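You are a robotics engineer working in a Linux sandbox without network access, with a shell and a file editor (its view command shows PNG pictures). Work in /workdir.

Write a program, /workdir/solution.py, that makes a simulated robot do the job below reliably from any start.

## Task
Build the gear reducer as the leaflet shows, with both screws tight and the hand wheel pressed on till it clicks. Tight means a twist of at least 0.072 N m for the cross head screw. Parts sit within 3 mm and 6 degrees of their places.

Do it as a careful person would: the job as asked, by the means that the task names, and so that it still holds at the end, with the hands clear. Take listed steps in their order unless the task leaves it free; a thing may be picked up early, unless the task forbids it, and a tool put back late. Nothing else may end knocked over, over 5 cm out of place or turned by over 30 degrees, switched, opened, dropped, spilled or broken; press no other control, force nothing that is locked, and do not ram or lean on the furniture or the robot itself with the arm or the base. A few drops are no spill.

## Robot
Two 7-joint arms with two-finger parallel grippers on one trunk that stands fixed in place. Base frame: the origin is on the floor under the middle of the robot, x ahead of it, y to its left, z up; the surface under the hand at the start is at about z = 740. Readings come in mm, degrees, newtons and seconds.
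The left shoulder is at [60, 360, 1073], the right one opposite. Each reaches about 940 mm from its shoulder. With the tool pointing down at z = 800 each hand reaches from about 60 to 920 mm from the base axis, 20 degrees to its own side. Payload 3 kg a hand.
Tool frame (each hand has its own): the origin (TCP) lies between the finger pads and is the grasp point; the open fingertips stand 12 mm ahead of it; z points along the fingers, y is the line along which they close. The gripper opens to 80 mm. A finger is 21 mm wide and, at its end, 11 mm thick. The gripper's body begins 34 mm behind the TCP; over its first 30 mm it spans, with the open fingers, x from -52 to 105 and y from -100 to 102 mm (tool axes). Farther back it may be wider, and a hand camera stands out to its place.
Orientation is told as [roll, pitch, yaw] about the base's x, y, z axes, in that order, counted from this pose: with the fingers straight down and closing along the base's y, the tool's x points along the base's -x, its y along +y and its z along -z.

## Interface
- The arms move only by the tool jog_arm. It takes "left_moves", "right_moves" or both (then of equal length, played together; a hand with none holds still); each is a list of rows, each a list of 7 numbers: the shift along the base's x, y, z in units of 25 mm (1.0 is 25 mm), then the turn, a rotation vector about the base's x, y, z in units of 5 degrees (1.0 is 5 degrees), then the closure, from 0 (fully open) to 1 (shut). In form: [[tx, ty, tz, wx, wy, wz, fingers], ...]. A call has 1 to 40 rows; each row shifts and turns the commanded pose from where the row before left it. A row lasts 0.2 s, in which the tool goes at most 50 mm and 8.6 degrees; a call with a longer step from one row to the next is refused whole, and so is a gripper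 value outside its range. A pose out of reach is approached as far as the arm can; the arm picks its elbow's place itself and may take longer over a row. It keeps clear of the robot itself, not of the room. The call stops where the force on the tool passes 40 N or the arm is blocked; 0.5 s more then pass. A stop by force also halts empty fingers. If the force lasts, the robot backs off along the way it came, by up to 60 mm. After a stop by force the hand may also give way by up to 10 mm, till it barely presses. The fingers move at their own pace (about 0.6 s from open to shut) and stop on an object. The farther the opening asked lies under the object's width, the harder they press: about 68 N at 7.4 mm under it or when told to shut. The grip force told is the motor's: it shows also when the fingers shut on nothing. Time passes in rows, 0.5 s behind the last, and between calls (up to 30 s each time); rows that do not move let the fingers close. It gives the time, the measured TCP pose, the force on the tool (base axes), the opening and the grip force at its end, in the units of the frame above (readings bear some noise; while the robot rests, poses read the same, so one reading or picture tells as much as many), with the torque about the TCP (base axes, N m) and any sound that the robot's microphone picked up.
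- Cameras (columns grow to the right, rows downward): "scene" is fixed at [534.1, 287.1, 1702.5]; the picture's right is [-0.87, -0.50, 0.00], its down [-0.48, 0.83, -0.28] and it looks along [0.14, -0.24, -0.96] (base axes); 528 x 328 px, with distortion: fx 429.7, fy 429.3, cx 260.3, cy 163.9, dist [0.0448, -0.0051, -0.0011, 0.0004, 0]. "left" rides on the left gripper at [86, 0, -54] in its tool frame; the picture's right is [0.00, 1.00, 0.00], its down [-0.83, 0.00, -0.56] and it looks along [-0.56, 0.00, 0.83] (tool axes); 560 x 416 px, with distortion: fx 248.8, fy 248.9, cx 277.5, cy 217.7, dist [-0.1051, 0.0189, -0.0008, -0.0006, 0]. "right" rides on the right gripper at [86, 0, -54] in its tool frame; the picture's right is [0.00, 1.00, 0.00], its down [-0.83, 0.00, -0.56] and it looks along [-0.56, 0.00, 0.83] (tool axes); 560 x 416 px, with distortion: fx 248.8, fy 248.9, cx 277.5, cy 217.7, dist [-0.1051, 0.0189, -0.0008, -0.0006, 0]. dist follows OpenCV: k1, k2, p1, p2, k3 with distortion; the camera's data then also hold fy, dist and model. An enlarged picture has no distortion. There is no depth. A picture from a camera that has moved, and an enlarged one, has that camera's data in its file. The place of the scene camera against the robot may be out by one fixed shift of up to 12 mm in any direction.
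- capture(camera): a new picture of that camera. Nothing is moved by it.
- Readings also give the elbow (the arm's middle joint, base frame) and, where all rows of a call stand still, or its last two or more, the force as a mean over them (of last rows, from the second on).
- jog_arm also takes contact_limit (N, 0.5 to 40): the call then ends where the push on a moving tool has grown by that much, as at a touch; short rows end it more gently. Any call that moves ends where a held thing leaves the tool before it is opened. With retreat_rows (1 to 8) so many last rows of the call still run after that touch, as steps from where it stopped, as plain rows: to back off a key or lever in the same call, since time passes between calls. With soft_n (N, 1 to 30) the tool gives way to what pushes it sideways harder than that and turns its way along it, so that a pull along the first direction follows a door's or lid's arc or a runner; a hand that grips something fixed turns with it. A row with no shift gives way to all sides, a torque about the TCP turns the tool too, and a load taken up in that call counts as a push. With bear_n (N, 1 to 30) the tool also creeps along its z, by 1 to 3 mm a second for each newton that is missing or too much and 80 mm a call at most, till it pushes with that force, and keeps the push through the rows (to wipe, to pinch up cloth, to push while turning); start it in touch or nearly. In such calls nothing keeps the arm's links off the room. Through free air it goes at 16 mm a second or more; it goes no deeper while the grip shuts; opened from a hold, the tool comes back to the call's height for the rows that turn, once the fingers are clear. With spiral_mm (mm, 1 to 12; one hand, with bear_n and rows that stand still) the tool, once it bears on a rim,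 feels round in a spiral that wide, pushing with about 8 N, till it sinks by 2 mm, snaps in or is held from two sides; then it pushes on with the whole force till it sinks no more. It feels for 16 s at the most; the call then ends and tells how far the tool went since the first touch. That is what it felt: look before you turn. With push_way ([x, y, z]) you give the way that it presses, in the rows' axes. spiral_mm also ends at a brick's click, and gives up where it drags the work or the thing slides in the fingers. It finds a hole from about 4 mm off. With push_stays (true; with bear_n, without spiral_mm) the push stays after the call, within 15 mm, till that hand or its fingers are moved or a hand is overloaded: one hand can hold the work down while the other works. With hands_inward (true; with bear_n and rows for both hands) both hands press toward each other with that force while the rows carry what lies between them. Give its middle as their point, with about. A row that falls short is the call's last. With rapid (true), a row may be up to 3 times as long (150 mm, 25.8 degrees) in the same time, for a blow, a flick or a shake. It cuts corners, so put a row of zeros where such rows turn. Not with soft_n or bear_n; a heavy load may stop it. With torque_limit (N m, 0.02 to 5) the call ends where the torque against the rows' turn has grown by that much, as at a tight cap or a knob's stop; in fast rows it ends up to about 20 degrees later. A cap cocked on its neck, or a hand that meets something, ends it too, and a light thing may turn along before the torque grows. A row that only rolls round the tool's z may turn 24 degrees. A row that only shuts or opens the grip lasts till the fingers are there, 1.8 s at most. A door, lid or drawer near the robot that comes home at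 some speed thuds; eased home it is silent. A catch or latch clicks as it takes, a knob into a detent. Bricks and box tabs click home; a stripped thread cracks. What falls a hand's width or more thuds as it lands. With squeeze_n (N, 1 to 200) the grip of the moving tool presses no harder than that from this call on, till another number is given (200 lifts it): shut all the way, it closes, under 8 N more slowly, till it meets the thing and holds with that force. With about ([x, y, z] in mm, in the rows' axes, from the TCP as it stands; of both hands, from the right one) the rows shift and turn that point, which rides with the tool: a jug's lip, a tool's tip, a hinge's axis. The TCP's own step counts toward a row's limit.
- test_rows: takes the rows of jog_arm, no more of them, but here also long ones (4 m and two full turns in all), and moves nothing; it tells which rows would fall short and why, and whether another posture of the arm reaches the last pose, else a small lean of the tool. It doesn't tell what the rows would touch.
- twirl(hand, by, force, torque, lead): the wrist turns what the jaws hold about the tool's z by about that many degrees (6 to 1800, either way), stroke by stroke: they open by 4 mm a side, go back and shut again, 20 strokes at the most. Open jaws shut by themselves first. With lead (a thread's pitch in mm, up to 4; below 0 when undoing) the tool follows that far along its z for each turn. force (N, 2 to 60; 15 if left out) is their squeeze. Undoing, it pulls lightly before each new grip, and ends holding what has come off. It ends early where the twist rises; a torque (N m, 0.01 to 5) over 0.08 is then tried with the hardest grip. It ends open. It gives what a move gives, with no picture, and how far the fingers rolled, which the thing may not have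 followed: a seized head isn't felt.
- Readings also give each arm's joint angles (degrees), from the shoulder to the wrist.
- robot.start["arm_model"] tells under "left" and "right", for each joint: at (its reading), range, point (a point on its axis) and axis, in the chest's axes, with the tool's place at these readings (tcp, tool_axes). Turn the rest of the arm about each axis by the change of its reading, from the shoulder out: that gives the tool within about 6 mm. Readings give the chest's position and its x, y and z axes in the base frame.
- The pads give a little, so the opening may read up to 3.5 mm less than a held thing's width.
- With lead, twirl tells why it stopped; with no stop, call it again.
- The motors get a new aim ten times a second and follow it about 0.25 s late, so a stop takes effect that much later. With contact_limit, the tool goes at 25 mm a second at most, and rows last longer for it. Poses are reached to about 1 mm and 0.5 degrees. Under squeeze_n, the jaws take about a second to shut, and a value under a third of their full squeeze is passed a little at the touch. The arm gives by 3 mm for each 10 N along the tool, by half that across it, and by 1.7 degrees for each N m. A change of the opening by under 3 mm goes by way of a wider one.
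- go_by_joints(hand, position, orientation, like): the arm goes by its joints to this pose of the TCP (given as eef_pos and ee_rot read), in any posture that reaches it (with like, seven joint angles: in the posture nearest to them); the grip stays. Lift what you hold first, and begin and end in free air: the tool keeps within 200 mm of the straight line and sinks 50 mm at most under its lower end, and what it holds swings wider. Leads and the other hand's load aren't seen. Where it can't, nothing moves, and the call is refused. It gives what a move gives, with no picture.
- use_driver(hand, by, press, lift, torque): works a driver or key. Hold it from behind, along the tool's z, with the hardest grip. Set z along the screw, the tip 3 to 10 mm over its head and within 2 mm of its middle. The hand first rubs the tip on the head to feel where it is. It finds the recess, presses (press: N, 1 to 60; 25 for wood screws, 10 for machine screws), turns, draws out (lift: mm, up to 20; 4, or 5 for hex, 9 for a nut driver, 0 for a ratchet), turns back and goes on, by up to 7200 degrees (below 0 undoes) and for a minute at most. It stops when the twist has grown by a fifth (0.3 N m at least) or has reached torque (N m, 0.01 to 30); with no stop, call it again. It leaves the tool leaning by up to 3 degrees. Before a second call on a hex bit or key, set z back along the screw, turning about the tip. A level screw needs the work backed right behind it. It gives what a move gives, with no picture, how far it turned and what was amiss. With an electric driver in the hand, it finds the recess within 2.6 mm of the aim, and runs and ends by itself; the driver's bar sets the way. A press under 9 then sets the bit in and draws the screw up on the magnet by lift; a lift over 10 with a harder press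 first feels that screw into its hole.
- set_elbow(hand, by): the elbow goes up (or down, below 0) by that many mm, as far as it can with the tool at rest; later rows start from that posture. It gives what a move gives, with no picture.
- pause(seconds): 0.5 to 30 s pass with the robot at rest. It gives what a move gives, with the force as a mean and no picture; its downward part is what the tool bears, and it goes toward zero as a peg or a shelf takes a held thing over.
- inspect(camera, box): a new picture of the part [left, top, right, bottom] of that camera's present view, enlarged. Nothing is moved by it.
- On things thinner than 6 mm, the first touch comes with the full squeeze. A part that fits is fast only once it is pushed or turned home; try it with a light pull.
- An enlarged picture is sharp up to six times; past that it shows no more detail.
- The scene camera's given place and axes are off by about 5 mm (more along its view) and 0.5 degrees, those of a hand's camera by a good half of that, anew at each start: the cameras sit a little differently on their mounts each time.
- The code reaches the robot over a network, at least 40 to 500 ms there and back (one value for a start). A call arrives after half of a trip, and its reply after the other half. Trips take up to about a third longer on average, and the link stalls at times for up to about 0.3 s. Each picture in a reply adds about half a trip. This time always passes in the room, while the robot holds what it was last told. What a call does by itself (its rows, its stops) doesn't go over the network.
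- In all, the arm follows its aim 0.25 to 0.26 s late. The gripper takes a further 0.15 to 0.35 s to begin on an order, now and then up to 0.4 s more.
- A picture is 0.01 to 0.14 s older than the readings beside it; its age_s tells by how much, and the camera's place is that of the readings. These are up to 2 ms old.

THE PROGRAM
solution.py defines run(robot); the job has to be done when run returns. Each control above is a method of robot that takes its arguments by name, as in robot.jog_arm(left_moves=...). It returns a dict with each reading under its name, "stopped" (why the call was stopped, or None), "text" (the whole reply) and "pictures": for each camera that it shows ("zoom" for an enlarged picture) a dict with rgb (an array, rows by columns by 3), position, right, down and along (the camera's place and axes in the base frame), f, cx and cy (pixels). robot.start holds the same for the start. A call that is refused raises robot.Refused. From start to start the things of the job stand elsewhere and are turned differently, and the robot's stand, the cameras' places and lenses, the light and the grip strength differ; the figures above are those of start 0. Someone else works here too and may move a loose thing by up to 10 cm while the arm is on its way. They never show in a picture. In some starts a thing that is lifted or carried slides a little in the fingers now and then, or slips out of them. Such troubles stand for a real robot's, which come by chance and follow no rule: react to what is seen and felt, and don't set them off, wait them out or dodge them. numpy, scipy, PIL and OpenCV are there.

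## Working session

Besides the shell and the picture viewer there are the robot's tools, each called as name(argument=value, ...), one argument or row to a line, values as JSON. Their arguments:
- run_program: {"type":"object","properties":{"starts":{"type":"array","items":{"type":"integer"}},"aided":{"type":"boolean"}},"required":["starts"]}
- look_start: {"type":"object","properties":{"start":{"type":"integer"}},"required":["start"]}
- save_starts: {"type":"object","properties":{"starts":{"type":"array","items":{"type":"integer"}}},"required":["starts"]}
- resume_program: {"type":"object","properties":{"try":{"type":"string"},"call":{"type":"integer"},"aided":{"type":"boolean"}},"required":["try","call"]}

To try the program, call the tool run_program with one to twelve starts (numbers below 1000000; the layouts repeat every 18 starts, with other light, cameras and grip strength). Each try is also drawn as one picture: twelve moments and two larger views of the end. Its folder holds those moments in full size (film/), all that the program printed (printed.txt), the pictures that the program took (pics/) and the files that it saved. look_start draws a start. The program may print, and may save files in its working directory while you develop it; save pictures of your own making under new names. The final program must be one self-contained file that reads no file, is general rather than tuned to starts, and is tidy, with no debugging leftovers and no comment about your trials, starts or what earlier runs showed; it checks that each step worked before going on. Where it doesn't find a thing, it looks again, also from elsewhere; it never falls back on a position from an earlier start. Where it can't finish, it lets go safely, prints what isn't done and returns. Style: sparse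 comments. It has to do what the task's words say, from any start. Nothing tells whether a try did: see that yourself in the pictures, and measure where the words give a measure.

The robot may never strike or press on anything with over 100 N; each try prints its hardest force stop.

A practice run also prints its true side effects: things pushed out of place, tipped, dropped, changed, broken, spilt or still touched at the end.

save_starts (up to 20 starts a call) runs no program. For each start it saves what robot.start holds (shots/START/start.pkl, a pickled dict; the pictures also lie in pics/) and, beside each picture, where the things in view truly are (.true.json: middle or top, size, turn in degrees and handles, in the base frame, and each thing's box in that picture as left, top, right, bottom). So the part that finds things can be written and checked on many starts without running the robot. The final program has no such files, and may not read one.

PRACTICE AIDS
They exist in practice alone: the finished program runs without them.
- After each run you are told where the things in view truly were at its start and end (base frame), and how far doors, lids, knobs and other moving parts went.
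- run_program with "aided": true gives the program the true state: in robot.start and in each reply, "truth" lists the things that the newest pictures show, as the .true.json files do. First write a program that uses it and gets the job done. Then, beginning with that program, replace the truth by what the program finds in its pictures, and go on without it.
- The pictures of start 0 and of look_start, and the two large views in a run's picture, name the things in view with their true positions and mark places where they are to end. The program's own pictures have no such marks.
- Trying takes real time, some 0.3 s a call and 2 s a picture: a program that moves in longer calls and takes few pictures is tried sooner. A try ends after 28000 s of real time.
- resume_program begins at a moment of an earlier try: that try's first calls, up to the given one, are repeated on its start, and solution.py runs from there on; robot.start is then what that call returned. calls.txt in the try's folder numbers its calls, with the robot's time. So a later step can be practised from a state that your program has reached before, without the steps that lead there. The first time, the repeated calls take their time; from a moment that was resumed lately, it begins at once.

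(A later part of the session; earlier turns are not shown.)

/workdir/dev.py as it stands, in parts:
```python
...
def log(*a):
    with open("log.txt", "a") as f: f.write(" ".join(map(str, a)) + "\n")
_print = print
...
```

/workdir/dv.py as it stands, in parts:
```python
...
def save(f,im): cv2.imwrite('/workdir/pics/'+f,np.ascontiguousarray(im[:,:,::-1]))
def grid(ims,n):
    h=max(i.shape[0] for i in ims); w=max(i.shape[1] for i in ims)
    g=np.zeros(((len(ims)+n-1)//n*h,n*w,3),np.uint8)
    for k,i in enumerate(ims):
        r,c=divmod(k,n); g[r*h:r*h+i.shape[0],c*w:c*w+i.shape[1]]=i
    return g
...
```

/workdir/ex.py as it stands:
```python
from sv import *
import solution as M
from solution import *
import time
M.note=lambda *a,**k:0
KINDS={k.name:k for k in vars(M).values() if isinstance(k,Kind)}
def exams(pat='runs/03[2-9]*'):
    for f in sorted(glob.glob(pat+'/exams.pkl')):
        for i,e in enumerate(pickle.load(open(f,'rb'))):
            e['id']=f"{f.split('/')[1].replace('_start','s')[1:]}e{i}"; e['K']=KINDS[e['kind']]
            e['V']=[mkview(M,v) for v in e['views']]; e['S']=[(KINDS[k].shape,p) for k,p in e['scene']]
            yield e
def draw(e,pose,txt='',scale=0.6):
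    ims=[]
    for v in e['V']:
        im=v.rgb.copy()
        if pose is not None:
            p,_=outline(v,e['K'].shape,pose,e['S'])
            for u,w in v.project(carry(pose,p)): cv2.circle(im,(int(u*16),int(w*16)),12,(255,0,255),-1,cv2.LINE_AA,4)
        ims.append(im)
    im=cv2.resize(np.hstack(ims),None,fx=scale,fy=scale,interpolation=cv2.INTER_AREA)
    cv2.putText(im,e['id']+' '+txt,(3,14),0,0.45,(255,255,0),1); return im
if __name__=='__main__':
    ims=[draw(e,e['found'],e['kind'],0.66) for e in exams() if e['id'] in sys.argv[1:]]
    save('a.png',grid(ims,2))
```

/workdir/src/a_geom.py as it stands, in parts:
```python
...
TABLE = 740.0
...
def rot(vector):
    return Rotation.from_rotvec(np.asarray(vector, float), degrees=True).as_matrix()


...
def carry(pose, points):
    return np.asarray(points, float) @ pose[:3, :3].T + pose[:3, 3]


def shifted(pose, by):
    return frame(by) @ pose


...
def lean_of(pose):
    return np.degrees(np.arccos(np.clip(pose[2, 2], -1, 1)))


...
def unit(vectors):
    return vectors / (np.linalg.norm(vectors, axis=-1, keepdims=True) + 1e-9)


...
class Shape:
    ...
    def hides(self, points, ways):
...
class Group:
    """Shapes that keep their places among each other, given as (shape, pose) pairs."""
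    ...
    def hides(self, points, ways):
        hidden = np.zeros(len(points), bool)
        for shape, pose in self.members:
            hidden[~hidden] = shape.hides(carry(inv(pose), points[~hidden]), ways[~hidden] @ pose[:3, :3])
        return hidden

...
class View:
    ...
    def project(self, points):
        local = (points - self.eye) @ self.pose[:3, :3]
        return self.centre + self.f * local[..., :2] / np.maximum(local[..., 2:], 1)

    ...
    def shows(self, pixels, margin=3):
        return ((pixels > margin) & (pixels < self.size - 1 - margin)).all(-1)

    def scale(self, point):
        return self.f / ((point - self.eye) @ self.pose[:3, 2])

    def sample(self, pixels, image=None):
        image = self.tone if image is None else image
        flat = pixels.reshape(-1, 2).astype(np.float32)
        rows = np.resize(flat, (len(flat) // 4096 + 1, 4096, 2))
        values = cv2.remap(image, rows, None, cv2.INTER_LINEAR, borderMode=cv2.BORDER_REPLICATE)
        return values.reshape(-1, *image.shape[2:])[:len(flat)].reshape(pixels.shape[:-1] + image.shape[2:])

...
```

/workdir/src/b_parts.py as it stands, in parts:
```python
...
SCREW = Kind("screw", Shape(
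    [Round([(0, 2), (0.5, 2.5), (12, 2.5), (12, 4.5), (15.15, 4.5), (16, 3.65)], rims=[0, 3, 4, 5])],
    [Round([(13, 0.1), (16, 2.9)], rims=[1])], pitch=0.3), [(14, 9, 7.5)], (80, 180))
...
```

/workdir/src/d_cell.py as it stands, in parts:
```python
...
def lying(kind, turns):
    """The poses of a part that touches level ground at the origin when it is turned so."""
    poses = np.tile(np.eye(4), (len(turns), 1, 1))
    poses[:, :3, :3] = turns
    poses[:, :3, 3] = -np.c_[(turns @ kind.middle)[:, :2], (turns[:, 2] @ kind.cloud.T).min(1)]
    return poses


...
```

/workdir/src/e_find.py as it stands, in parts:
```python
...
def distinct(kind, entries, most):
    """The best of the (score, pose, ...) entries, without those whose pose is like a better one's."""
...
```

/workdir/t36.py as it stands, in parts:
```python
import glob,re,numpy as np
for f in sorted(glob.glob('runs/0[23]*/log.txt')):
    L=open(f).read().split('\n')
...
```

View /workdir/pics/a.png

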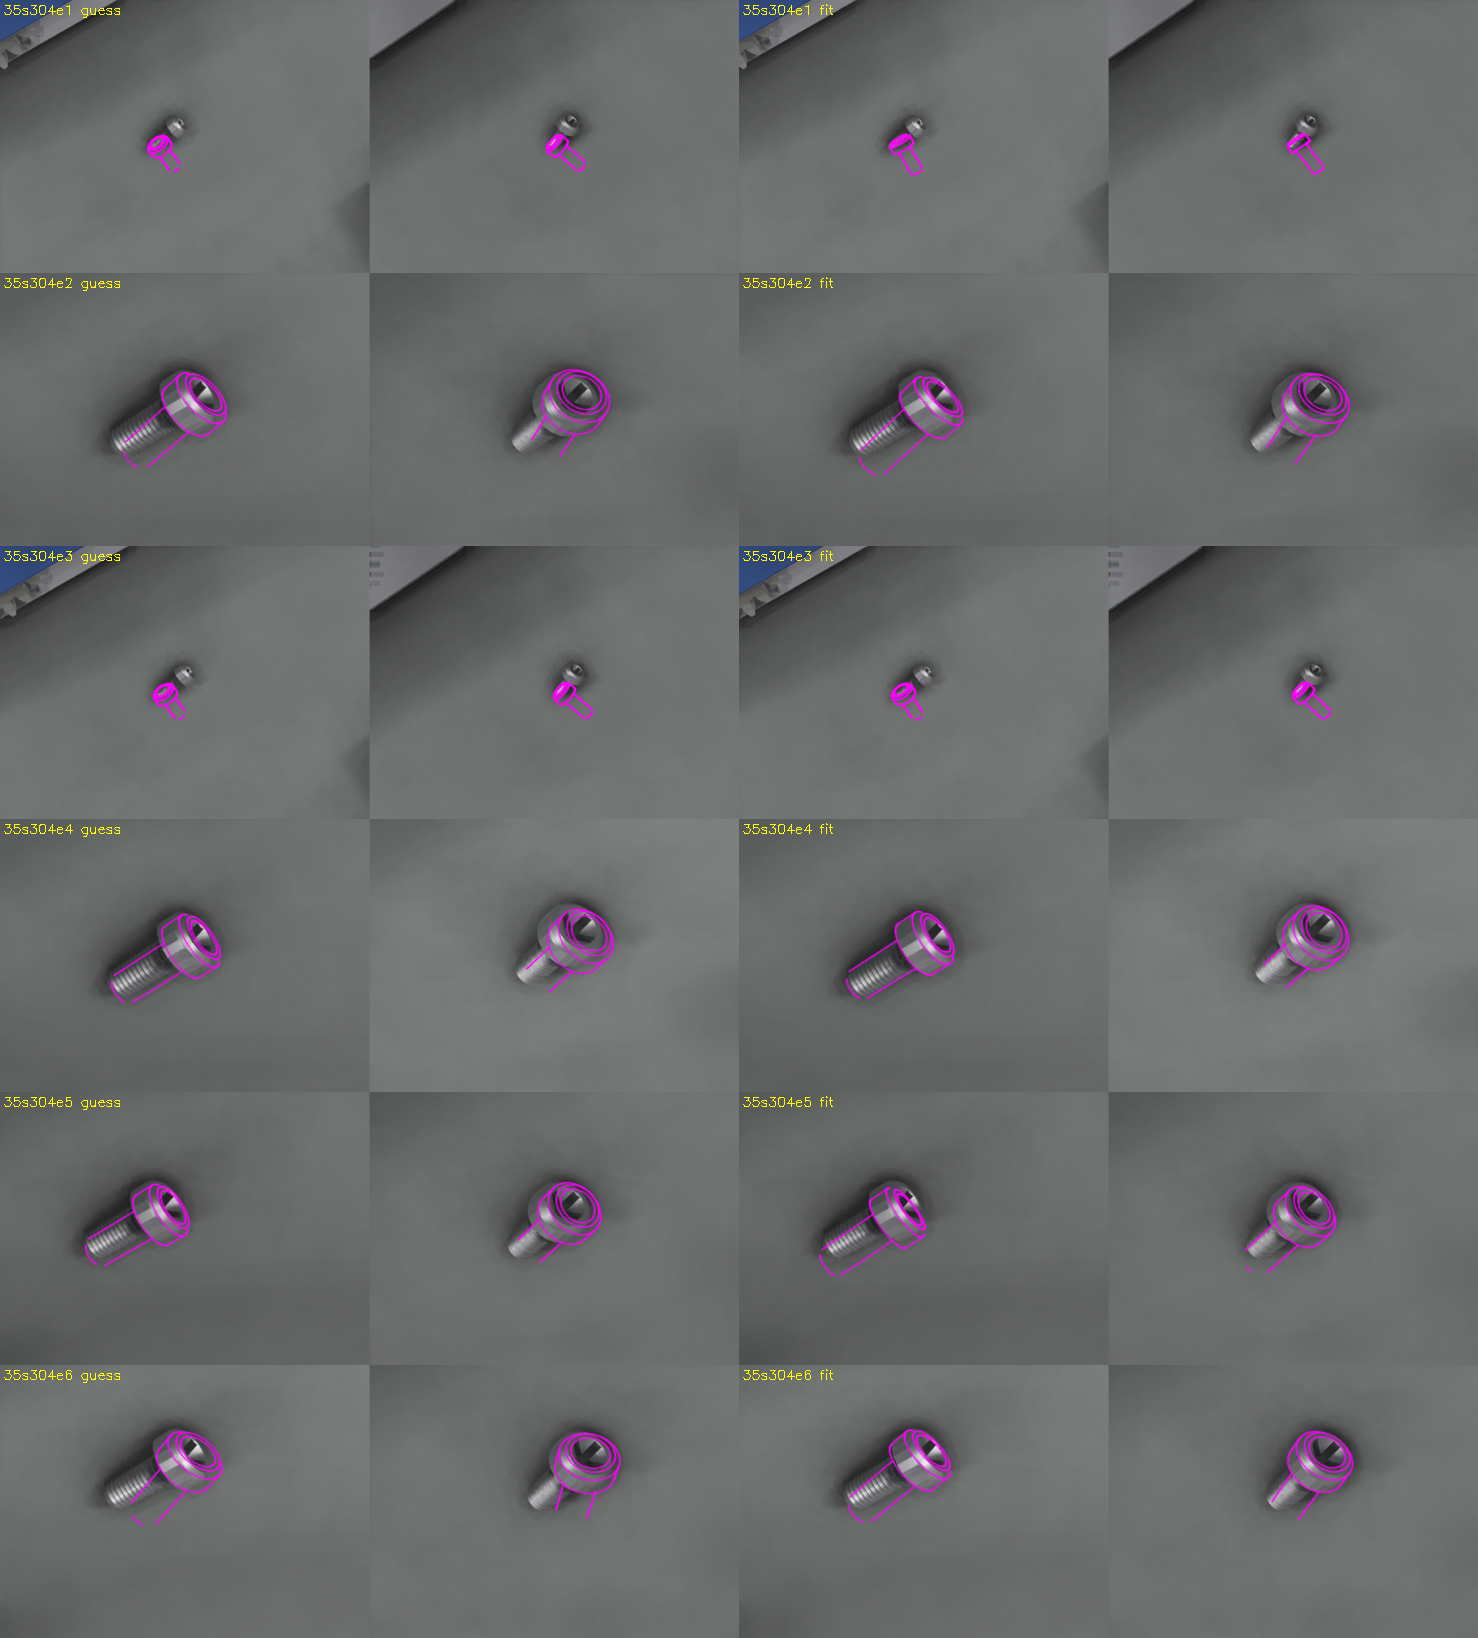

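```bash
cd /workdir && export OMP_NUM_THREADS=1 && cat cases.py && cat > t42.py <<'E'
from ex import *
ims=[]
for e in exams('runs/0[23]*'):
    if e['kind']!='screw': continue
    tr=[t for t in e['truth'] if t['tilt']>5 or t['centre'][2]<750]
    M._print(e['id'],e['point'].round(),[(t['centre'],t['tilt']) for t in e['truth']], round(e['V'][0].scale(e['point']),1) if e['V'] else None)
    if tr and e['V']:
        row=[]
        for v in e['V']:
            p=np.array(tr[0]['centre']); c=v.project(p); s=v.scale(p)*22
            row.append(cv2.resize(cv2.getRectSubPix(v.rgb,(int(2*s),int(2*s)),tuple(map(float,c))),(190,190),interpolation=cv2.INTER_CUBIC))
        im=np.hstack(row); cv2.putText(im,e['id'],(3,14),0,0.45,(255,255,0),1); ims.append(im)
save('a.png',grid(ims,4))
E
python3 t42.py
```

```text
from ex import *
import os
O=pickle.load(open('oracle.pkl','rb'))
ks=[BUSH,SPACER,SCREW,SHORT_SHAFT,INPUT_SHAFT,WHEEL,PINION,OUTPUT_GEAR]
def cases():
    for n,e in enumerate(exams('runs/03[2-4]*')):
        if e['id'] in('32s6e10','32s6e11','32s6e12','32s6e13'): continue
        c=dict(e); c['key']='g'+e['id']; c['true']=None
        if e.get('stray'): c['true']=(np.array(e['stray']['centre']),e['stray']['tilt'])
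        elif e['id'].startswith('33') and e['found'] is not None: c['true']=(carry(e['found'],e['K'].middle),lean_of(e['found']))
        elif e['id'] in('34s206e0','34s206e11'): c['true']=(np.array([662,395,748.]),0)
        yield c
        if e['id'] in O:
            for K in (ks[n%8],ks[(n+3)%8]):
                c=dict(e); c.update(key=f'n{e["id"]}{K.name}',K=K,S=e['S']+[(e['K'].shape,O[e['id']])],true=None,hunches=[],scene=e['scene']+[(e['kind'],O[e['id']])]); yield c
def guesses(c):
    cf=f'cache/{c["key"]}.pkl'
    if not os.path.exists(cf):
        G=[search(v,c['K'].sketch,c['hunches'],2,c['S'])[0][1] for v in c['V'] if c['hunches']]+guess_poses(c['K'],c['V'],c['point'],c['top'],c['S']); pickle.dump(G,open(cf,'wb'))
    return pickle.load(open(cf,'rb'))
def fits(c):
    cf=f'cache/f{c["key"]}.pkl'
    if not os.path.exists(cf):
        kind,views,scene=c['K'],c['V'],c['S']; out=[]
        for pose in guesses(c):
            rough = fit(views, kind.sketch, pose, [4, 4, 4, 12, 12, 12], scene, 2 * kind.grain, kind.middle)
            pose = search(views[0], kind.shape, [rough.pose @ frame(turn=turn) for turn in kind.turns], 1.5)[0][1]
            pose = fit(views, kind.shape, pose, [4, 4, 4, 10, 10, 10], scene, 2.0, kind.middle).pose
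            F = [fit([view], kind.shape, pose, [3, 3, 3, 2, 2, 2], scene, 1.5, kind.middle) for view in views]
            out.append((pose,[(f.pose,f.support,f.count) for f in F]))
        pickle.dump(out,open(cf,'wb'))
    return pickle.load(open(cf,'rb'))
if __name__=='__main__':
    for n,c in enumerate(cases()):
        if n%2==int(sys.argv[1]): t0=time.time(); fits(c); M._print(c['key'],f'{time.time()-t0:.0f}',flush=True)
32s4e12 [776. 135. 755.] [([774.0, 142.0, 748.0], 180)] 3.8
32s4e13 [654. 258. 755.] [([661.0, 258.0, 756.0], 180)] 3.7
32s4e14 [668. 259. 755.] [([661.0, 258.0, 756.0], 180)] 3.7
32s4e15 [657. 265. 755.] [([661.0, 258.0, 756.0], 180)] 3.7
32s6e14 [655.  90. 755.] [([653.0, 96.0, 806.0], 0)] 3.7
32s6e15 [690. -39. 755.] [([688.0, -38.0, 743.0], 78)] 3.7
33s206e1 [667. 134. 755.] [] 3.7
33s206e2 [801. 154. 755.] [] 3.8
34s206e0 [666. 395. 755.] [([662.0, 395.0, 748.0], 0)] 3.7
34s206e1 [648. 135. 755.] [([647.0, 133.0, 806.0], 0)] 3.7
34s206e2 [646.  81. 755.] [([647.0, 133.0, 806.0], 0)] 3.7
34s206e3 [644.  27. 755.] [] 3.7
34s206e4 [642. -27. 755.] [] 3.7
34s206e5 [673.  41. 755.] [] 3.7
34s206e6 [649.  61. 755.] [] 3.7
34s206e7 [617.  20. 755.] [] 3.7
34s206e8 [822. 345. 755.] [] 3.8
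34s206e9 [817. 291. 755.] [] 3.8
34s206e10 [674.  50. 755.] [] 3.7
34s206e11 [664. 398. 755.] [([662.0, 395.0, 748.0], 0)] 3.7
34s206e12 [616. 243. 755.] [] 3.7
34s206e13 [631.  42. 755.] [] 3.7
34s206e14 [673.  28. 755.] [] 3.7
34s206e15 [839. 301. 755.] [] 3.8
34s206e16 [648. 135. 755.] [([647.0, 133.0, 806.0], 0)] 3.7
34s206e17 [646.  81. 755.] [([647.0, 133.0, 806.0], 0)] 3.7
34s206e18 [642. -27. 755.] [] 3.7
34s206e19 [646.  16. 755.] [] 3.7
34s206e20 [652.  58. 755.] [] 3.7
34s206e21 [817. 291. 755.] [] 3.8
34s206e22 [672.   3. 755.] [] 3.7
34s206e23 [674.  74. 755.] [([647.0, 133.0, 806.0], 0)] 3.7
34s206e24 [673.  48. 755.] [] 3.7
34s206e25 [672. 134. 755.] [([647.0, 133.0, 806.0], 0)] 3.7
34s206e26 [836. 261. 755.] [] 3.8
34s206e27 [666. 128. 755.] [([647.0, 133.0, 806.0], 0)] 3.7
35s304e1 [788. 110. 755.] [([789.0, 109.0, 743.0], 78)] 3.8
35s304e2 [786. 111. 746.] [([789.0, 109.0, 743.0], 78)] 10.6
35s304e3 [788. 108. 755.] [([789.0, 109.0, 743.0], 78)] 3.8
35s304e4 [787. 112. 748.] [([789.0, 109.0, 743.0], 78)] 10.5
35s304e5 [784. 115. 752.] [([789.0, 109.0, 743.0], 78)] 10.5
35s304e6 [786. 111. 752.] [([789.0, 109.0, 743.0], 78)] 10.5
35s304e7 [709. -40. 755.] [] 3.7
35s304e8 [689. 125. 755.] [([696.0, 123.0, 806.0], 0)] 3.7
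35s304e9 [706.  69. 755.] [([696.0, 123.0, 806.0], 0)] 3.7
35s304e10 [715.  16. 755.] [] 3.7
35s304e11 [717. 108. 755.] [([696.0, 123.0, 806.0], 0)] 3.7
35s304e12 [853. 219. 755.] [] 3.9
35s304e13 [834. 269. 755.] [] 3.8
35s304e14 [814. 320. 755.] [] 3.8
35s304e15 [794. 370. 755.] [] 3.7
35s304e16 [806. 335. 760.] [] 10.5
35s304e17 [686.  96. 755.] [([696.0, 123.0, 806.0], 0)] 3.7
35s304e18 [725. -56. 755.] [] 3.7
35s304e19 [789. 109. 755.] [([789.0, 109.0, 743.0], 78)] 3.8
35s304e20 [787. 113. 745.] [([789.0, 109.0, 743.0], 78)] 10.7
35s304e21 [786. 113. 748.] [([789.0, 109.0, 743.0], 78)] 10.5
35s304e22 [793. 109. 740.] [([789.0, 109.0, 743.0], 78)] 10.6
35s304e23 [685. 129. 755.] [([696.0, 123.0, 806.0], 0)] 3.7
35s304e24 [709. -36. 755.] [] 3.7
35s304e25 [706.  69. 755.] [([696.0, 123.0, 806.0], 0)] 3.7
35s304e26 [715.  16. 755.] [] 3.7
35s304e27 [685. -11. 755.] [] 3.7
35s304e28 [712.   9. 814.] [] 10.3
35s304e29 [853. 219. 755.] [] 3.9
35s304e30 [834. 269. 755.] [] 3.8
35s304e31 [814. 320. 755.] [] 3.8
35s304e32 [794. 370. 755.] [] 3.7
35s304e33 [664.  95. 755.] [([696.0, 123.0, 806.0], 0)] 3.7
35s304e34 [704. 136. 755.] [([696.0, 123.0, 806.0], 0)] 3.7
35s304e35 [936. 235. 755.] [] 3.9
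35s304e36 [965. 197. 781.] [] 6.7
35s304e37 [687. 106. 755.] [([696.0, 123.0, 806.0], 0)] 3.7
35s304e38 [707. 110. 755.] [([696.0, 123.0, 806.0], 0)] 3.7
35s304e39 [726. -56. 755.] [] 3.7
35s304e40 [700. -32. 821.] [] 10.4
35s304e41 [788. 109. 755.] [([789.0, 109.0, 743.0], 78)] 3.8
35s304e42 [785. 113. 750.] [([789.0, 109.0, 743.0], 78)] 10.5
35s304e43 [791. 109. 741.] [([789.0, 109.0, 743.0], 78)] 10.6
35s304e44 [787. 113. 746.] [([789.0, 109.0, 743.0], 78)] 10.6
35s304e45 [687. 130. 755.] [([696.0, 123.0, 806.0], 0)] 3.7
35s304e46 [704. -20. 755.] [] 3.7
35s304e47 [711. -46. 755.] [] 3.7
35s304e48 [752.  55. 755.] [([789.0, 109.0, 743.0], 78)] 3.8
35s304e49 [706.  69. 755.] [([696.0, 123.0, 806.0], 0)] 3.7
35s304e50 [720.  68. 859.] [([696.0, 123.0, 806.0], 0)] 10.3
35s304e51 [715.  16. 755.] [] 3.7
35s304e52 [672.  67. 755.] [([696.0, 123.0, 806.0], 0)] 3.7
35s304e53 [684.  -8. 755.] [] 3.7
35s304e54 [853. 219. 755.] [] 3.9
35s304e55 [834. 269. 755.] [] 3.8
35s304e56 [814. 320. 755.] [] 3.8
35s304e57 [794. 370. 755.] [] 3.7
35s304e58 [695. 107. 755.] [([696.0, 123.0, 806.0], 0)] 3.7
35s304e59 [668.  98. 755.] [([696.0, 123.0, 806.0], 0)] 3.7
35s304e60 [790. 109. 755.] [([789.0, 109.0, 743.0], 78)] 3.8
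35s304e61 [787. 113. 746.] [([789.0, 109.0, 743.0], 78)] 10.6
35s304e62 [791. 109. 743.] [([789.0, 109.0, 743.0], 78)] 10.6
35s304e63 [787. 111. 755.] [([789.0, 109.0, 743.0], 78)] 3.8
35s304e64 [792. 109. 741.] [([789.0, 109.0, 743.0], 78)] 10.5
35s304e65 [790. 109. 755.] [([789.0, 109.0, 743.0], 78)] 3.8
35s304e66 [788. 113. 747.] [([789.0, 109.0, 743.0], 78)] 10.5
35s304e67 [793. 109. 742.] [([789.0, 109.0, 743.0], 78)] 10.6
35s304e68 [788. 112. 746.] [([789.0, 109.0, 743.0], 78)] 10.6
35s304e69 [688. 127. 755.] [([696.0, 123.0, 806.0], 0)] 3.7
35s304e70 [694.  10. 755.] [] 3.7
35s304e71 [701. -23. 800.] [] 10.5
35s304e72 [715.  10. 811.] [] 10.3
35s304e73 [714. -49. 755.] [] 3.7
35s304e74 [751.  59. 755.] [([789.0, 109.0, 743.0], 78)] 3.8
35s304e75 [706.  69. 755.] [([696.0, 123.0, 806.0], 0)] 3.7
35s304e76 [717.  10. 812.] [] 10.4
35s304e77 [715.  16. 755.] [] 3.7
35s304e78 [668.  93. 755.] [([696.0, 123.0, 806.0], 0)] 3.7
35s304e79 [701.  92. 814.] [([696.0, 123.0, 806.0], 0)] 10.3
35s304e80 [662. 117. 755.] [([696.0, 123.0, 806.0], 0)] 3.7
35s304e81 [690. 102. 817.] [([696.0, 123.0, 806.0], 0)] 10.3
35s304e82 [853. 219. 755.] [] 3.9
35s304e83 [834. 269. 755.] [] 3.8
35s304e84 [814. 320. 755.] [] 3.8
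35s304e85 [794. 370. 755.] [] 3.7
35s304e86 [679.  28. 755.] [] 3.7
35s304e87 [714.   9. 815.] [] 10.3
35s304e88 [737.  74. 755.] [([696.0, 123.0, 806.0], 0), ([789.0, 109.0, 743.0], 78)] 3.7
35s304e89 [706.  92. 811.] [([696.0, 123.0, 806.0], 0)] 10.3
35s304e90 [705.  93. 821.] [([696.0, 123.0, 806.0], 0)] 10.3
35s304e91 [693. 102. 755.] [([696.0, 123.0, 806.0], 0)] 3.7
35s304e92 [789. 109. 755.] [([789.0, 109.0, 743.0], 78)] 3.8
35s304e93 [785. 112. 749.] [([789.0, 109.0, 743.0], 78)] 10.6
35s304e94 [789. 109. 755.] [([789.0, 109.0, 743.0], 78)] 3.8
35s304e95 [789. 113. 744.] [([789.0, 109.0, 743.0], 78)] 10.6
35s304e96 [787. 110. 755.] [([789.0, 109.0, 743.0], 78)] 3.8
35s304e97 [787. 112. 747.] [([789.0, 109.0, 743.0], 78)] 10.6
35s304e98 [783. 115. 754.] [([789.0, 109.0, 743.0], 78)] 10.5
35s304e99 [784. 117. 744.] [([789.0, 109.0, 743.0], 78)] 10.5
35s304e100 [709. -38. 755.] [] 3.7
35s304e101 [682.  -6. 755.] [] 3.7
35s304e102 [684. 117. 755.] [([696.0, 123.0, 806.0], 0)] 3.7
35s304e103 [706.  69. 755.] [([696.0, 123.0, 806.0], 0)] 3.7
35s304e104 [715.  16. 755.] [] 3.7
35s304e105 [708.  48. 813.] [] 10.3
35s304e106 [698. 103. 755.] [([696.0, 123.0, 806.0], 0)] 3.7
35s304e107 [853. 219. 755.] [] 3.9
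35s304e108 [834. 269. 755.] [] 3.8
35s304e109 [814. 320. 755.] [] 3.8
35s304e110 [794. 370. 755.] [] 3.7
35s304e111 [746.  80. 755.] [([696.0, 123.0, 806.0], 0), ([789.0, 109.0, 743.0], 78)] 3.7
35s304e112 [791. 109. 737.] [([789.0, 109.0, 743.0], 78)] 10.6
35s304e113 [692. 141. 755.] [([696.0, 123.0, 806.0], 0)] 3.7
35s304e114 [677.  42. 755.] [] 3.7
35s304e115 [711.  53. 816.] [] 10.3
35s304e116 [715.  54. 810.] [] 10.2
35s304e117 [789. 109. 755.] [([789.0, 109.0, 743.0], 78)] 3.8
35s304e118 [785. 113. 748.] [([789.0, 109.0, 743.0], 78)] 10.6
35s304e119 [788. 109. 755.] [([789.0, 109.0, 743.0], 78)] 3.8
35s304e120 [787. 111. 753.] [([789.0, 109.0, 743.0], 78)] 10.5
35s304e121 [787. 112. 747.] [([789.0, 109.0, 743.0], 78)] 10.6
35s304e122 [793. 107. 744.] [([789.0, 109.0, 743.0], 78)] 10.6
35s304e123 [695. 129. 755.] [([696.0, 123.0, 806.0], 0)] 3.7
35s304e124 [697. -18. 755.] [] 3.7
35s304e125 [712. -45. 755.] [] 3.7
35s304e126 [753.  46. 755.] [] 3.8
35s304e127 [706.  69. 755.] [([696.0, 123.0, 806.0], 0)] 3.7
35s304e128 [715.  16. 755.] [] 3.7
35s304e129 [669.  81. 755.] [([696.0, 123.0, 806.0], 0)] 3.7
35s304e130 [697.  38. 791.] [] 10.4
35s304e131 [688.  47. 821.] [] 10.3
35s304e132 [684.  49. 827.] [] 10.3
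35s304e133 [ 794. -123.  755.] [] 3.9
35s304e134 [853. 219. 755.] [] 3.9
35s304e135 [834. 269. 755.] [] 3.8
35s304e136 [814. 320. 755.] [] 3.8
35s304e137 [794. 370. 755.] [] 3.7
35s304e138 [790. 374. 760.] [] 10.3
35s304e139 [699.  29. 755.] [] 3.7
35s304e140 [704.  49. 815.] [] 10.3
35s304e141 [717.   5. 808.] [] 10.4
35s304e142 [707. 111. 755.] [([696.0, 123.0, 806.0], 0)] 3.7
35s304e143 [686. 102. 755.] [([696.0, 123.0, 806.0], 0)] 3.7
35s304e144 [789. 108. 755.] [([789.0, 109.0, 743.0], 78)] 3.8
35s304e145 [788. 112. 744.] [([789.0, 109.0, 743.0], 78)] 10.5
35s304e146 [687. 128. 755.] [([696.0, 123.0, 806.0], 0)] 3.7
35s304e147 [695. 121. 815.] [([696.0, 123.0, 806.0], 0)] 10.3
35s304e148 [711. -39. 755.] [] 3.7
35s304e149 [687. 108. 755.] [([696.0, 123.0, 806.0], 0)] 3.7
35s304e150 [706.  69. 755.] [([696.0, 123.0, 806.0], 0)] 3.7
35s304e151 [714.  31. 838.] [] 10.3
35s304e152 [715.  16. 755.] [] 3.7
35s304e153 [674.  53. 755.] [] 3.7
35s304e154 [711.  48. 811.] [] 10.4
35s304e155 [708.  51. 813.] [] 10.3
35s304e156 [683.  -7. 755.] [] 3.7
35s304e157 [714.  12. 813.] [] 10.3
35s304e158 [853. 219. 755.] [] 3.9
35s304e159 [834. 269. 755.] [] 3.8
35s304e160 [814. 320. 755.] [] 3.8
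35s304e161 [794. 370. 755.] [] 3.7
35s304e162 [661. 115. 755.] [([696.0, 123.0, 806.0], 0)] 3.7
35s304e163 [692. 100. 815.] [([696.0, 123.0, 806.0], 0)] 10.3
35s304e164 [748.  68. 755.] [([789.0, 109.0, 743.0], 78)] 3.8
35s304e165 [790. 106. 741.] [([789.0, 109.0, 743.0], 78)] 10.6
35s304e166 [716. 135. 755.] [([696.0, 123.0, 806.0], 0)] 3.7
35s304e167 [724. 138. 755.] [([696.0, 123.0, 806.0], 0)] 8.5
35s304e168 [752. -15. 755.] [] 3.9
35s304e169 [713.   8. 813.] [] 10.3
35s304e170 [714.  11. 811.] [] 10.3
35s304e171 [726. -55. 755.] [] 3.7
```

View /workdir/pics/a.png

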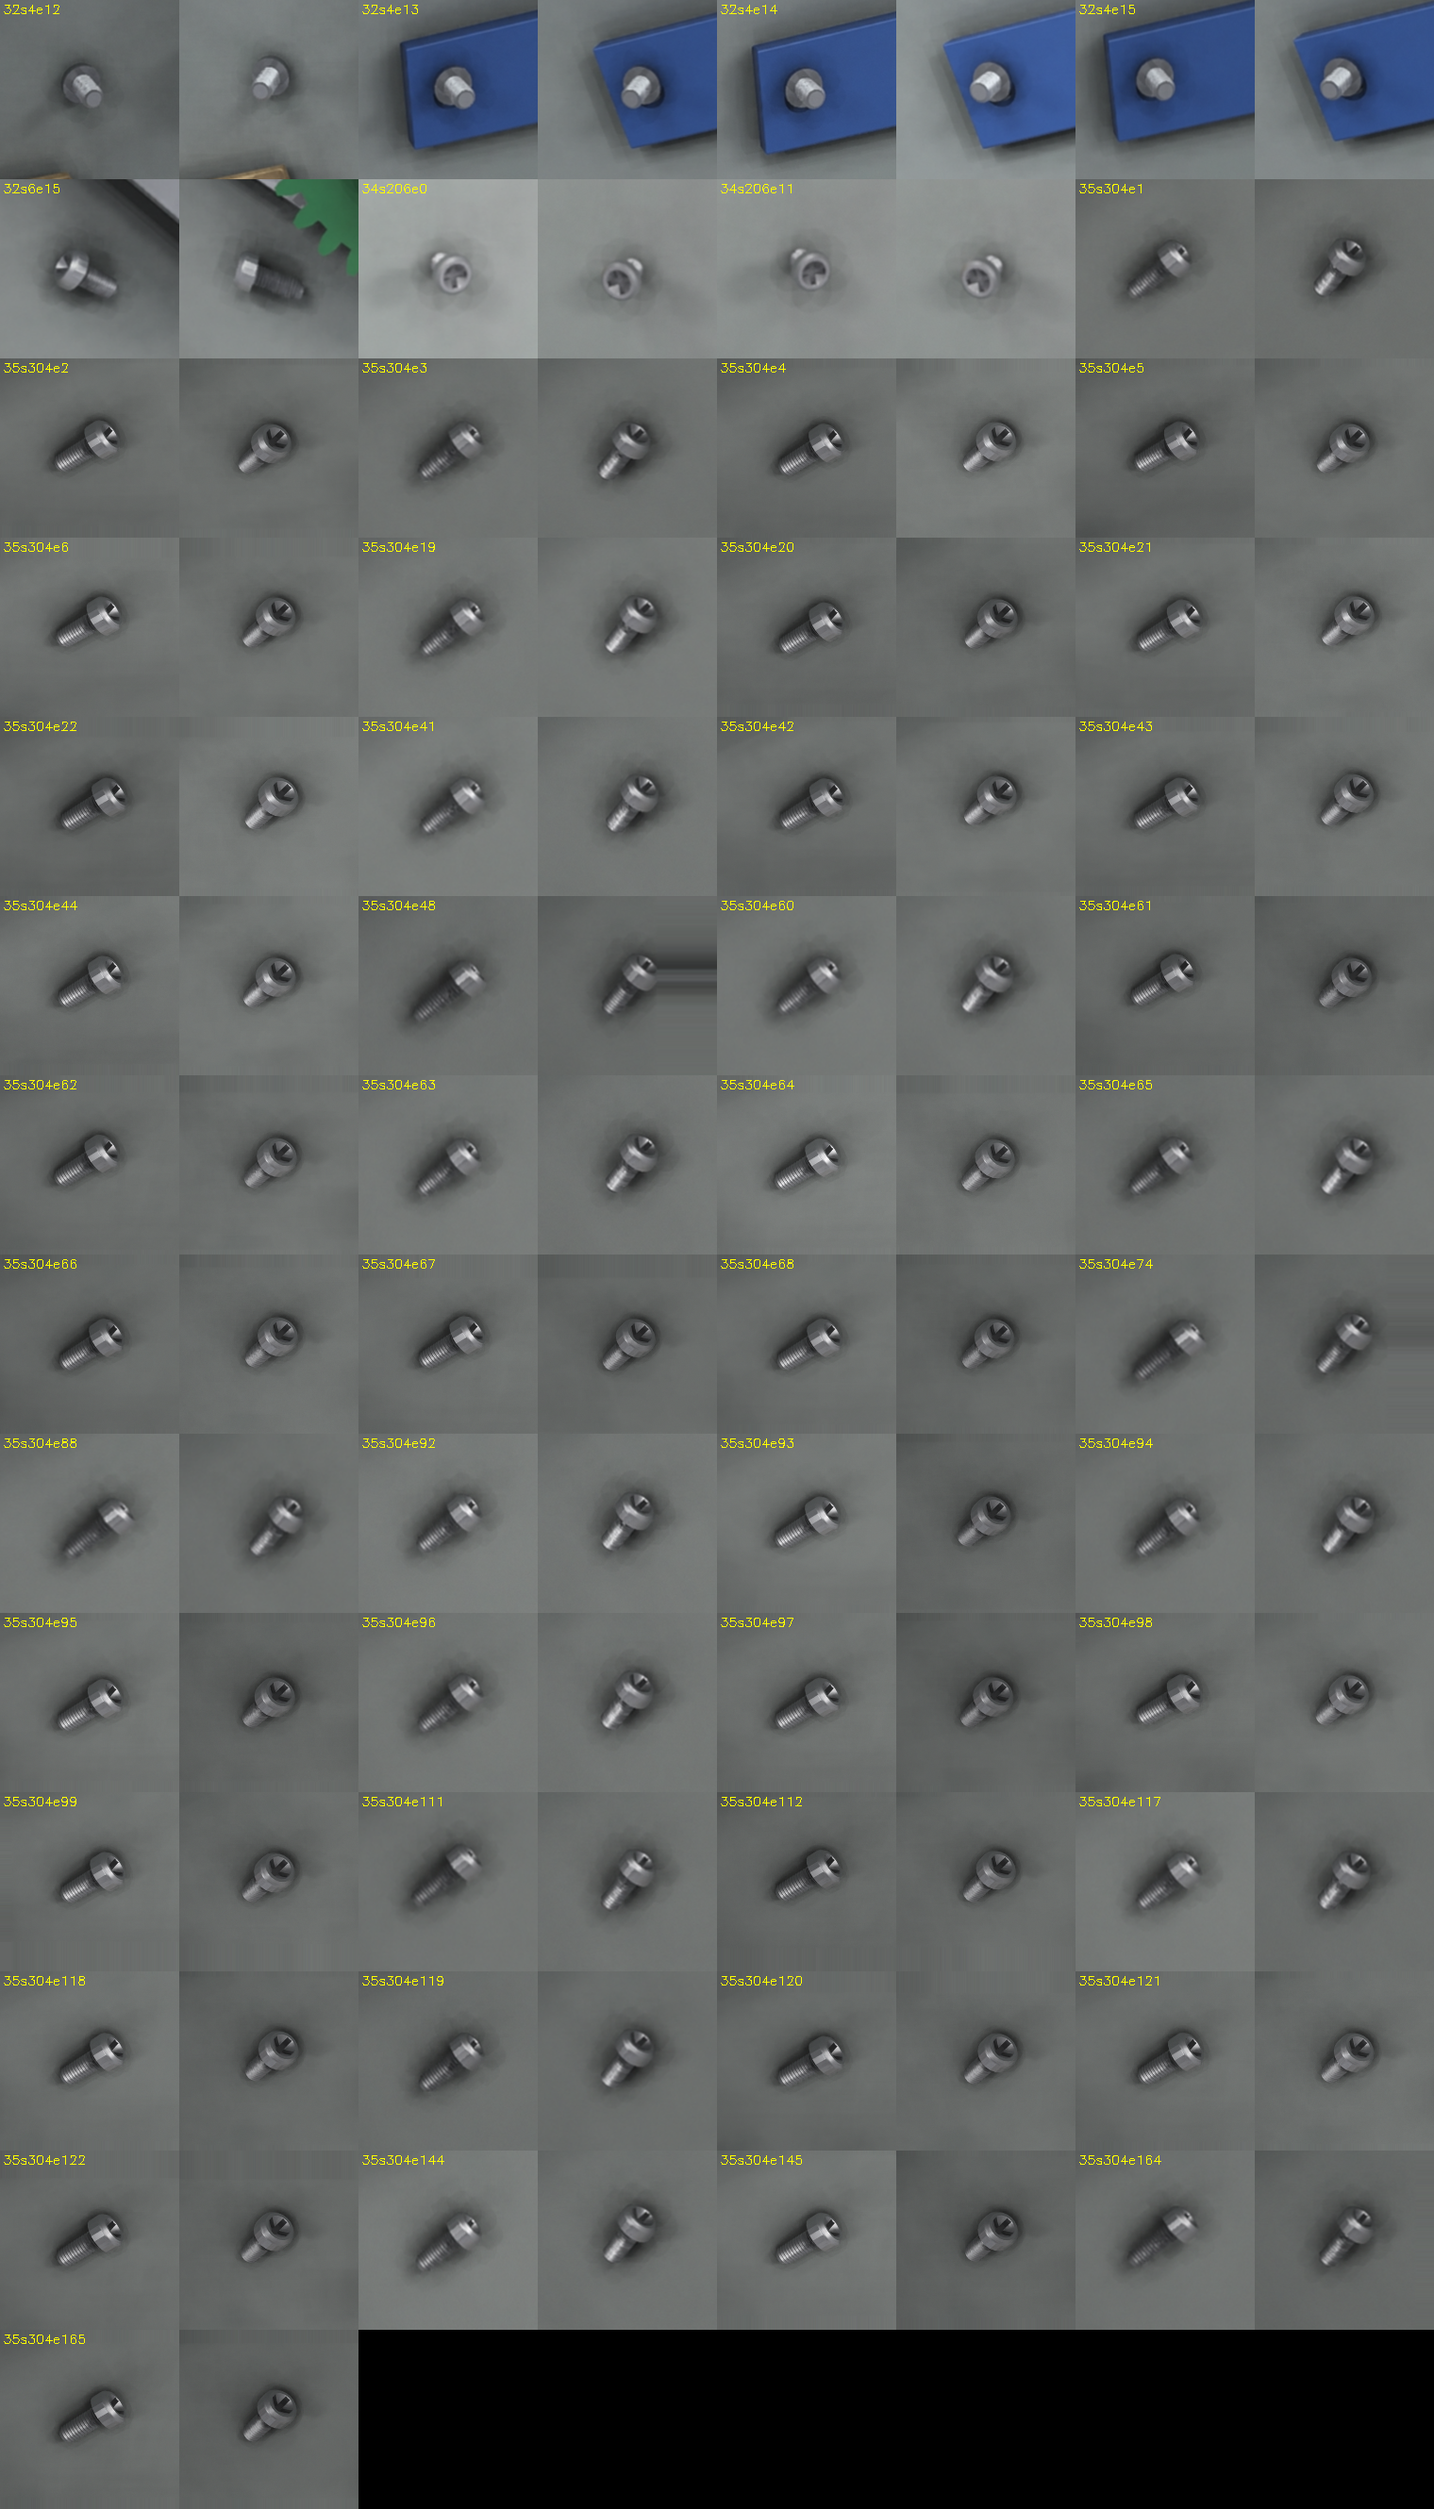

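```bash
cd /workdir && export OMP_NUM_THREADS=1 && cat > t43.py <<'E'
from ex import *
def roughness(view, scale, hp=0.35, sm=0.3, e0=0.02):
    light = np.log(view.tone.mean(2))
    detail = light - cv2.GaussianBlur(light, (0, 0), max(1.5, hp * scale))
    rough = np.sqrt(cv2.GaussianBlur(detail ** 2, (0, 0), sm * scale))
    return rough ** 2 / (rough ** 2 + e0 ** 2)
def gleam(kind, views, point, radius, scene, **kw):
    steps = np.arange(-radius - 16, radius + 16.1, 0.5)
    table = np.stack(np.meshgrid(point[0] + steps, point[1] + steps, [TABLE], indexing="ij"), -1)[:, :, 0]
    edge = 2 * radius
    patch = table[edge:-edge, edge:-edge]
    def shadow(view, things, points):
        flat = points.reshape(-1, 3)
        return Group(things).hides(flat, unit(view.eye - flat)).reshape(points.shape[:2])
    maps = [(view.sample(view.project(table), roughness(view, view.scale(point), **kw)) * view.shows(view.project(table))
             * ~ndimage.maximum_filter(shadow(view, scene, table), 9)).astype(np.float32) for view in views]
    turns = [rot([0, 0, way]) @ rot([0, tilt, 0]) for tilt in (0, *kind.rests) for way in range(0, 360, 6 if tilt % 180 else 360)]
    found = []
    for pose in shifted(lying(kind, np.array(turns)), [*point[:2], TABLE]):
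        score = sum(cv2.matchTemplate(m + 0.02 * np.random.rand(*m.shape).astype(np.float32), cv2.GaussianBlur(shadow(view, [(kind.shape, pose)], patch).astype(np.float32), (0, 0), 1), cv2.TM_CCOEFF_NORMED)
                    for view, m in zip(views, maps)) / len(views)
        best = np.array(np.unravel_index(np.argmax(score), score.shape))
        found.append((float(score.max()), shifted(pose, [*(best / 2 - radius), 0])))
    return sorted(found, key=first, reverse=True), maps
if __name__=='__main__':
    ims=[]
    want='32s4e12 32s6e15 34s206e0 34s206e11 35s304e1 35s304e2 35s304e3 35s304e4 35s304e5 35s304e22 35s304e61 35s304e65 35s304e7 35s304e12 35s304e18 34s206e5 34s206e12 35s304e35'.split()
    for e in exams('runs/03[2-5]*'):
        if e['id'] not in want: continue
        t0=time.time(); close=e['V'][0].scale(e['point'])>6
        F,maps=gleam(SCREW,e['V'],e['point'],12 if close else 38,e['S'])
        hd=lambda p:round(np.degrees(np.arctan2(p[1,2],p[0,2])))
        M._print(e['id'],[(round(s,2),carry(p,SCREW.middle)[:2].round(1).tolist(),round(lean_of(p)),hd(p)) for s,p in distinct(SCREW,F,3)],f'{time.time()-t0:.1f}s')
        m=cv2.resize(np.hstack(maps),(2*187,187)); im=draw(e,F[0][1],f'{F[0][0]:.2f}',0.45)
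        ims.append(np.hstack([im,np.dstack([(m*255).astype(np.uint8)]*3)[:im.shape[0]]]))
    save('a.png',grid(ims,2))
E
python3 t43.py
```

```text
32s4e12 [(0.86, [773.2, 142.1], 180, 0), (0.71, [774.7, 139.1], 80, 120), (0.71, [776.2, 143.6], 80, -150)] 1.5s
32s6e15 [(0.79, [690.4, -35.7], 80, -84), (0.74, [690.4, -36.7], 80, -102), (0.74, [689.9, -38.2], 80, 90)] 1.5s
34s206e0 [(0.91, [662.2, 395.1], 0, 0), (0.78, [663.7, 395.1], 180, 0), (0.66, [666.2, 392.6], 80, 144)] 1.0s
34s206e5 [(0.4, [681.1, 78.0], 80, -90), (0.4, [680.1, 40.0], 80, -84), (0.39, [681.1, 78.5], 80, 84)] 1.6s
34s206e11 [(0.89, [661.8, 395.2], 0, 0), (0.79, [662.8, 395.2], 180, 0), (0.69, [665.8, 392.7], 80, 144)] 0.8s
34s206e12 [(0.4, [614.2, 234.7], 80, 66), (0.39, [614.7, 236.2], 80, -108), (0.37, [613.7, 234.7], 80, 84)] 0.9s
35s304e1 [(0.89, [788.5, 107.2], 80, 120), (0.83, [788.5, 108.2], 80, -60), (0.81, [789.0, 107.2], 80, 102)] 1.1s
35s304e2 [(0.87, [788.1, 107.4], 80, 120), (0.81, [788.6, 107.4], 80, 102), (0.8, [788.1, 108.9], 80, -72)] 0.9s
35s304e3 [(0.86, [790.1, 107.6], 80, 120), (0.81, [789.6, 108.6], 80, -60), (0.79, [789.6, 108.6], 80, 138)] 1.2s
35s304e4 [(0.87, [789.3, 109.2], 80, 120), (0.8, [789.8, 109.2], 80, 102), (0.78, [788.8, 110.7], 80, -66)] 0.8s
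35s304e5 [(0.86, [788.5, 108.0], 80, 120), (0.8, [789.0, 108.5], 80, 102), (0.79, [788.5, 109.5], 80, -72)] 1.0s
35s304e7 [(0.33, [686.5, -29.1], 80, -96), (0.32, [711.0, -61.1], 80, 0), (0.32, [712.0, -61.1], 80, -162)] 1.7s
35s304e12 [(0.41, [885.8, 235.0], 80, -72), (0.38, [883.3, 242.0], 80, 108), (0.38, [877.8, 255.0], 80, 114)] 1.4s
35s304e18 [(0.42, [710.3, -60.9], 80, 6), (0.4, [711.3, -60.9], 80, -162), (0.38, [721.3, -59.4], 80, -156)] 1.6s
35s304e22 [(0.87, [788.2, 108.9], 80, 120), (0.81, [788.7, 109.4], 80, 102), (0.79, [787.7, 110.4], 80, -66)] 0.8s
35s304e35 [(0.47, [932.2, 260.3], 80, 96), (0.45, [931.2, 260.3], 80, -108), (0.43, [932.7, 261.8], 80, 78)] 0.9s
35s304e61 [(0.86, [787.4, 108.6], 80, 120), (0.81, [787.9, 108.6], 80, 102), (0.77, [787.4, 109.6], 80, -72)] 0.8s
35s304e65 [(0.86, [789.4, 107.9], 80, 120), (0.8, [788.9, 108.9], 80, -66), (0.79, [789.9, 107.9], 80, 102)] 1.2s
```

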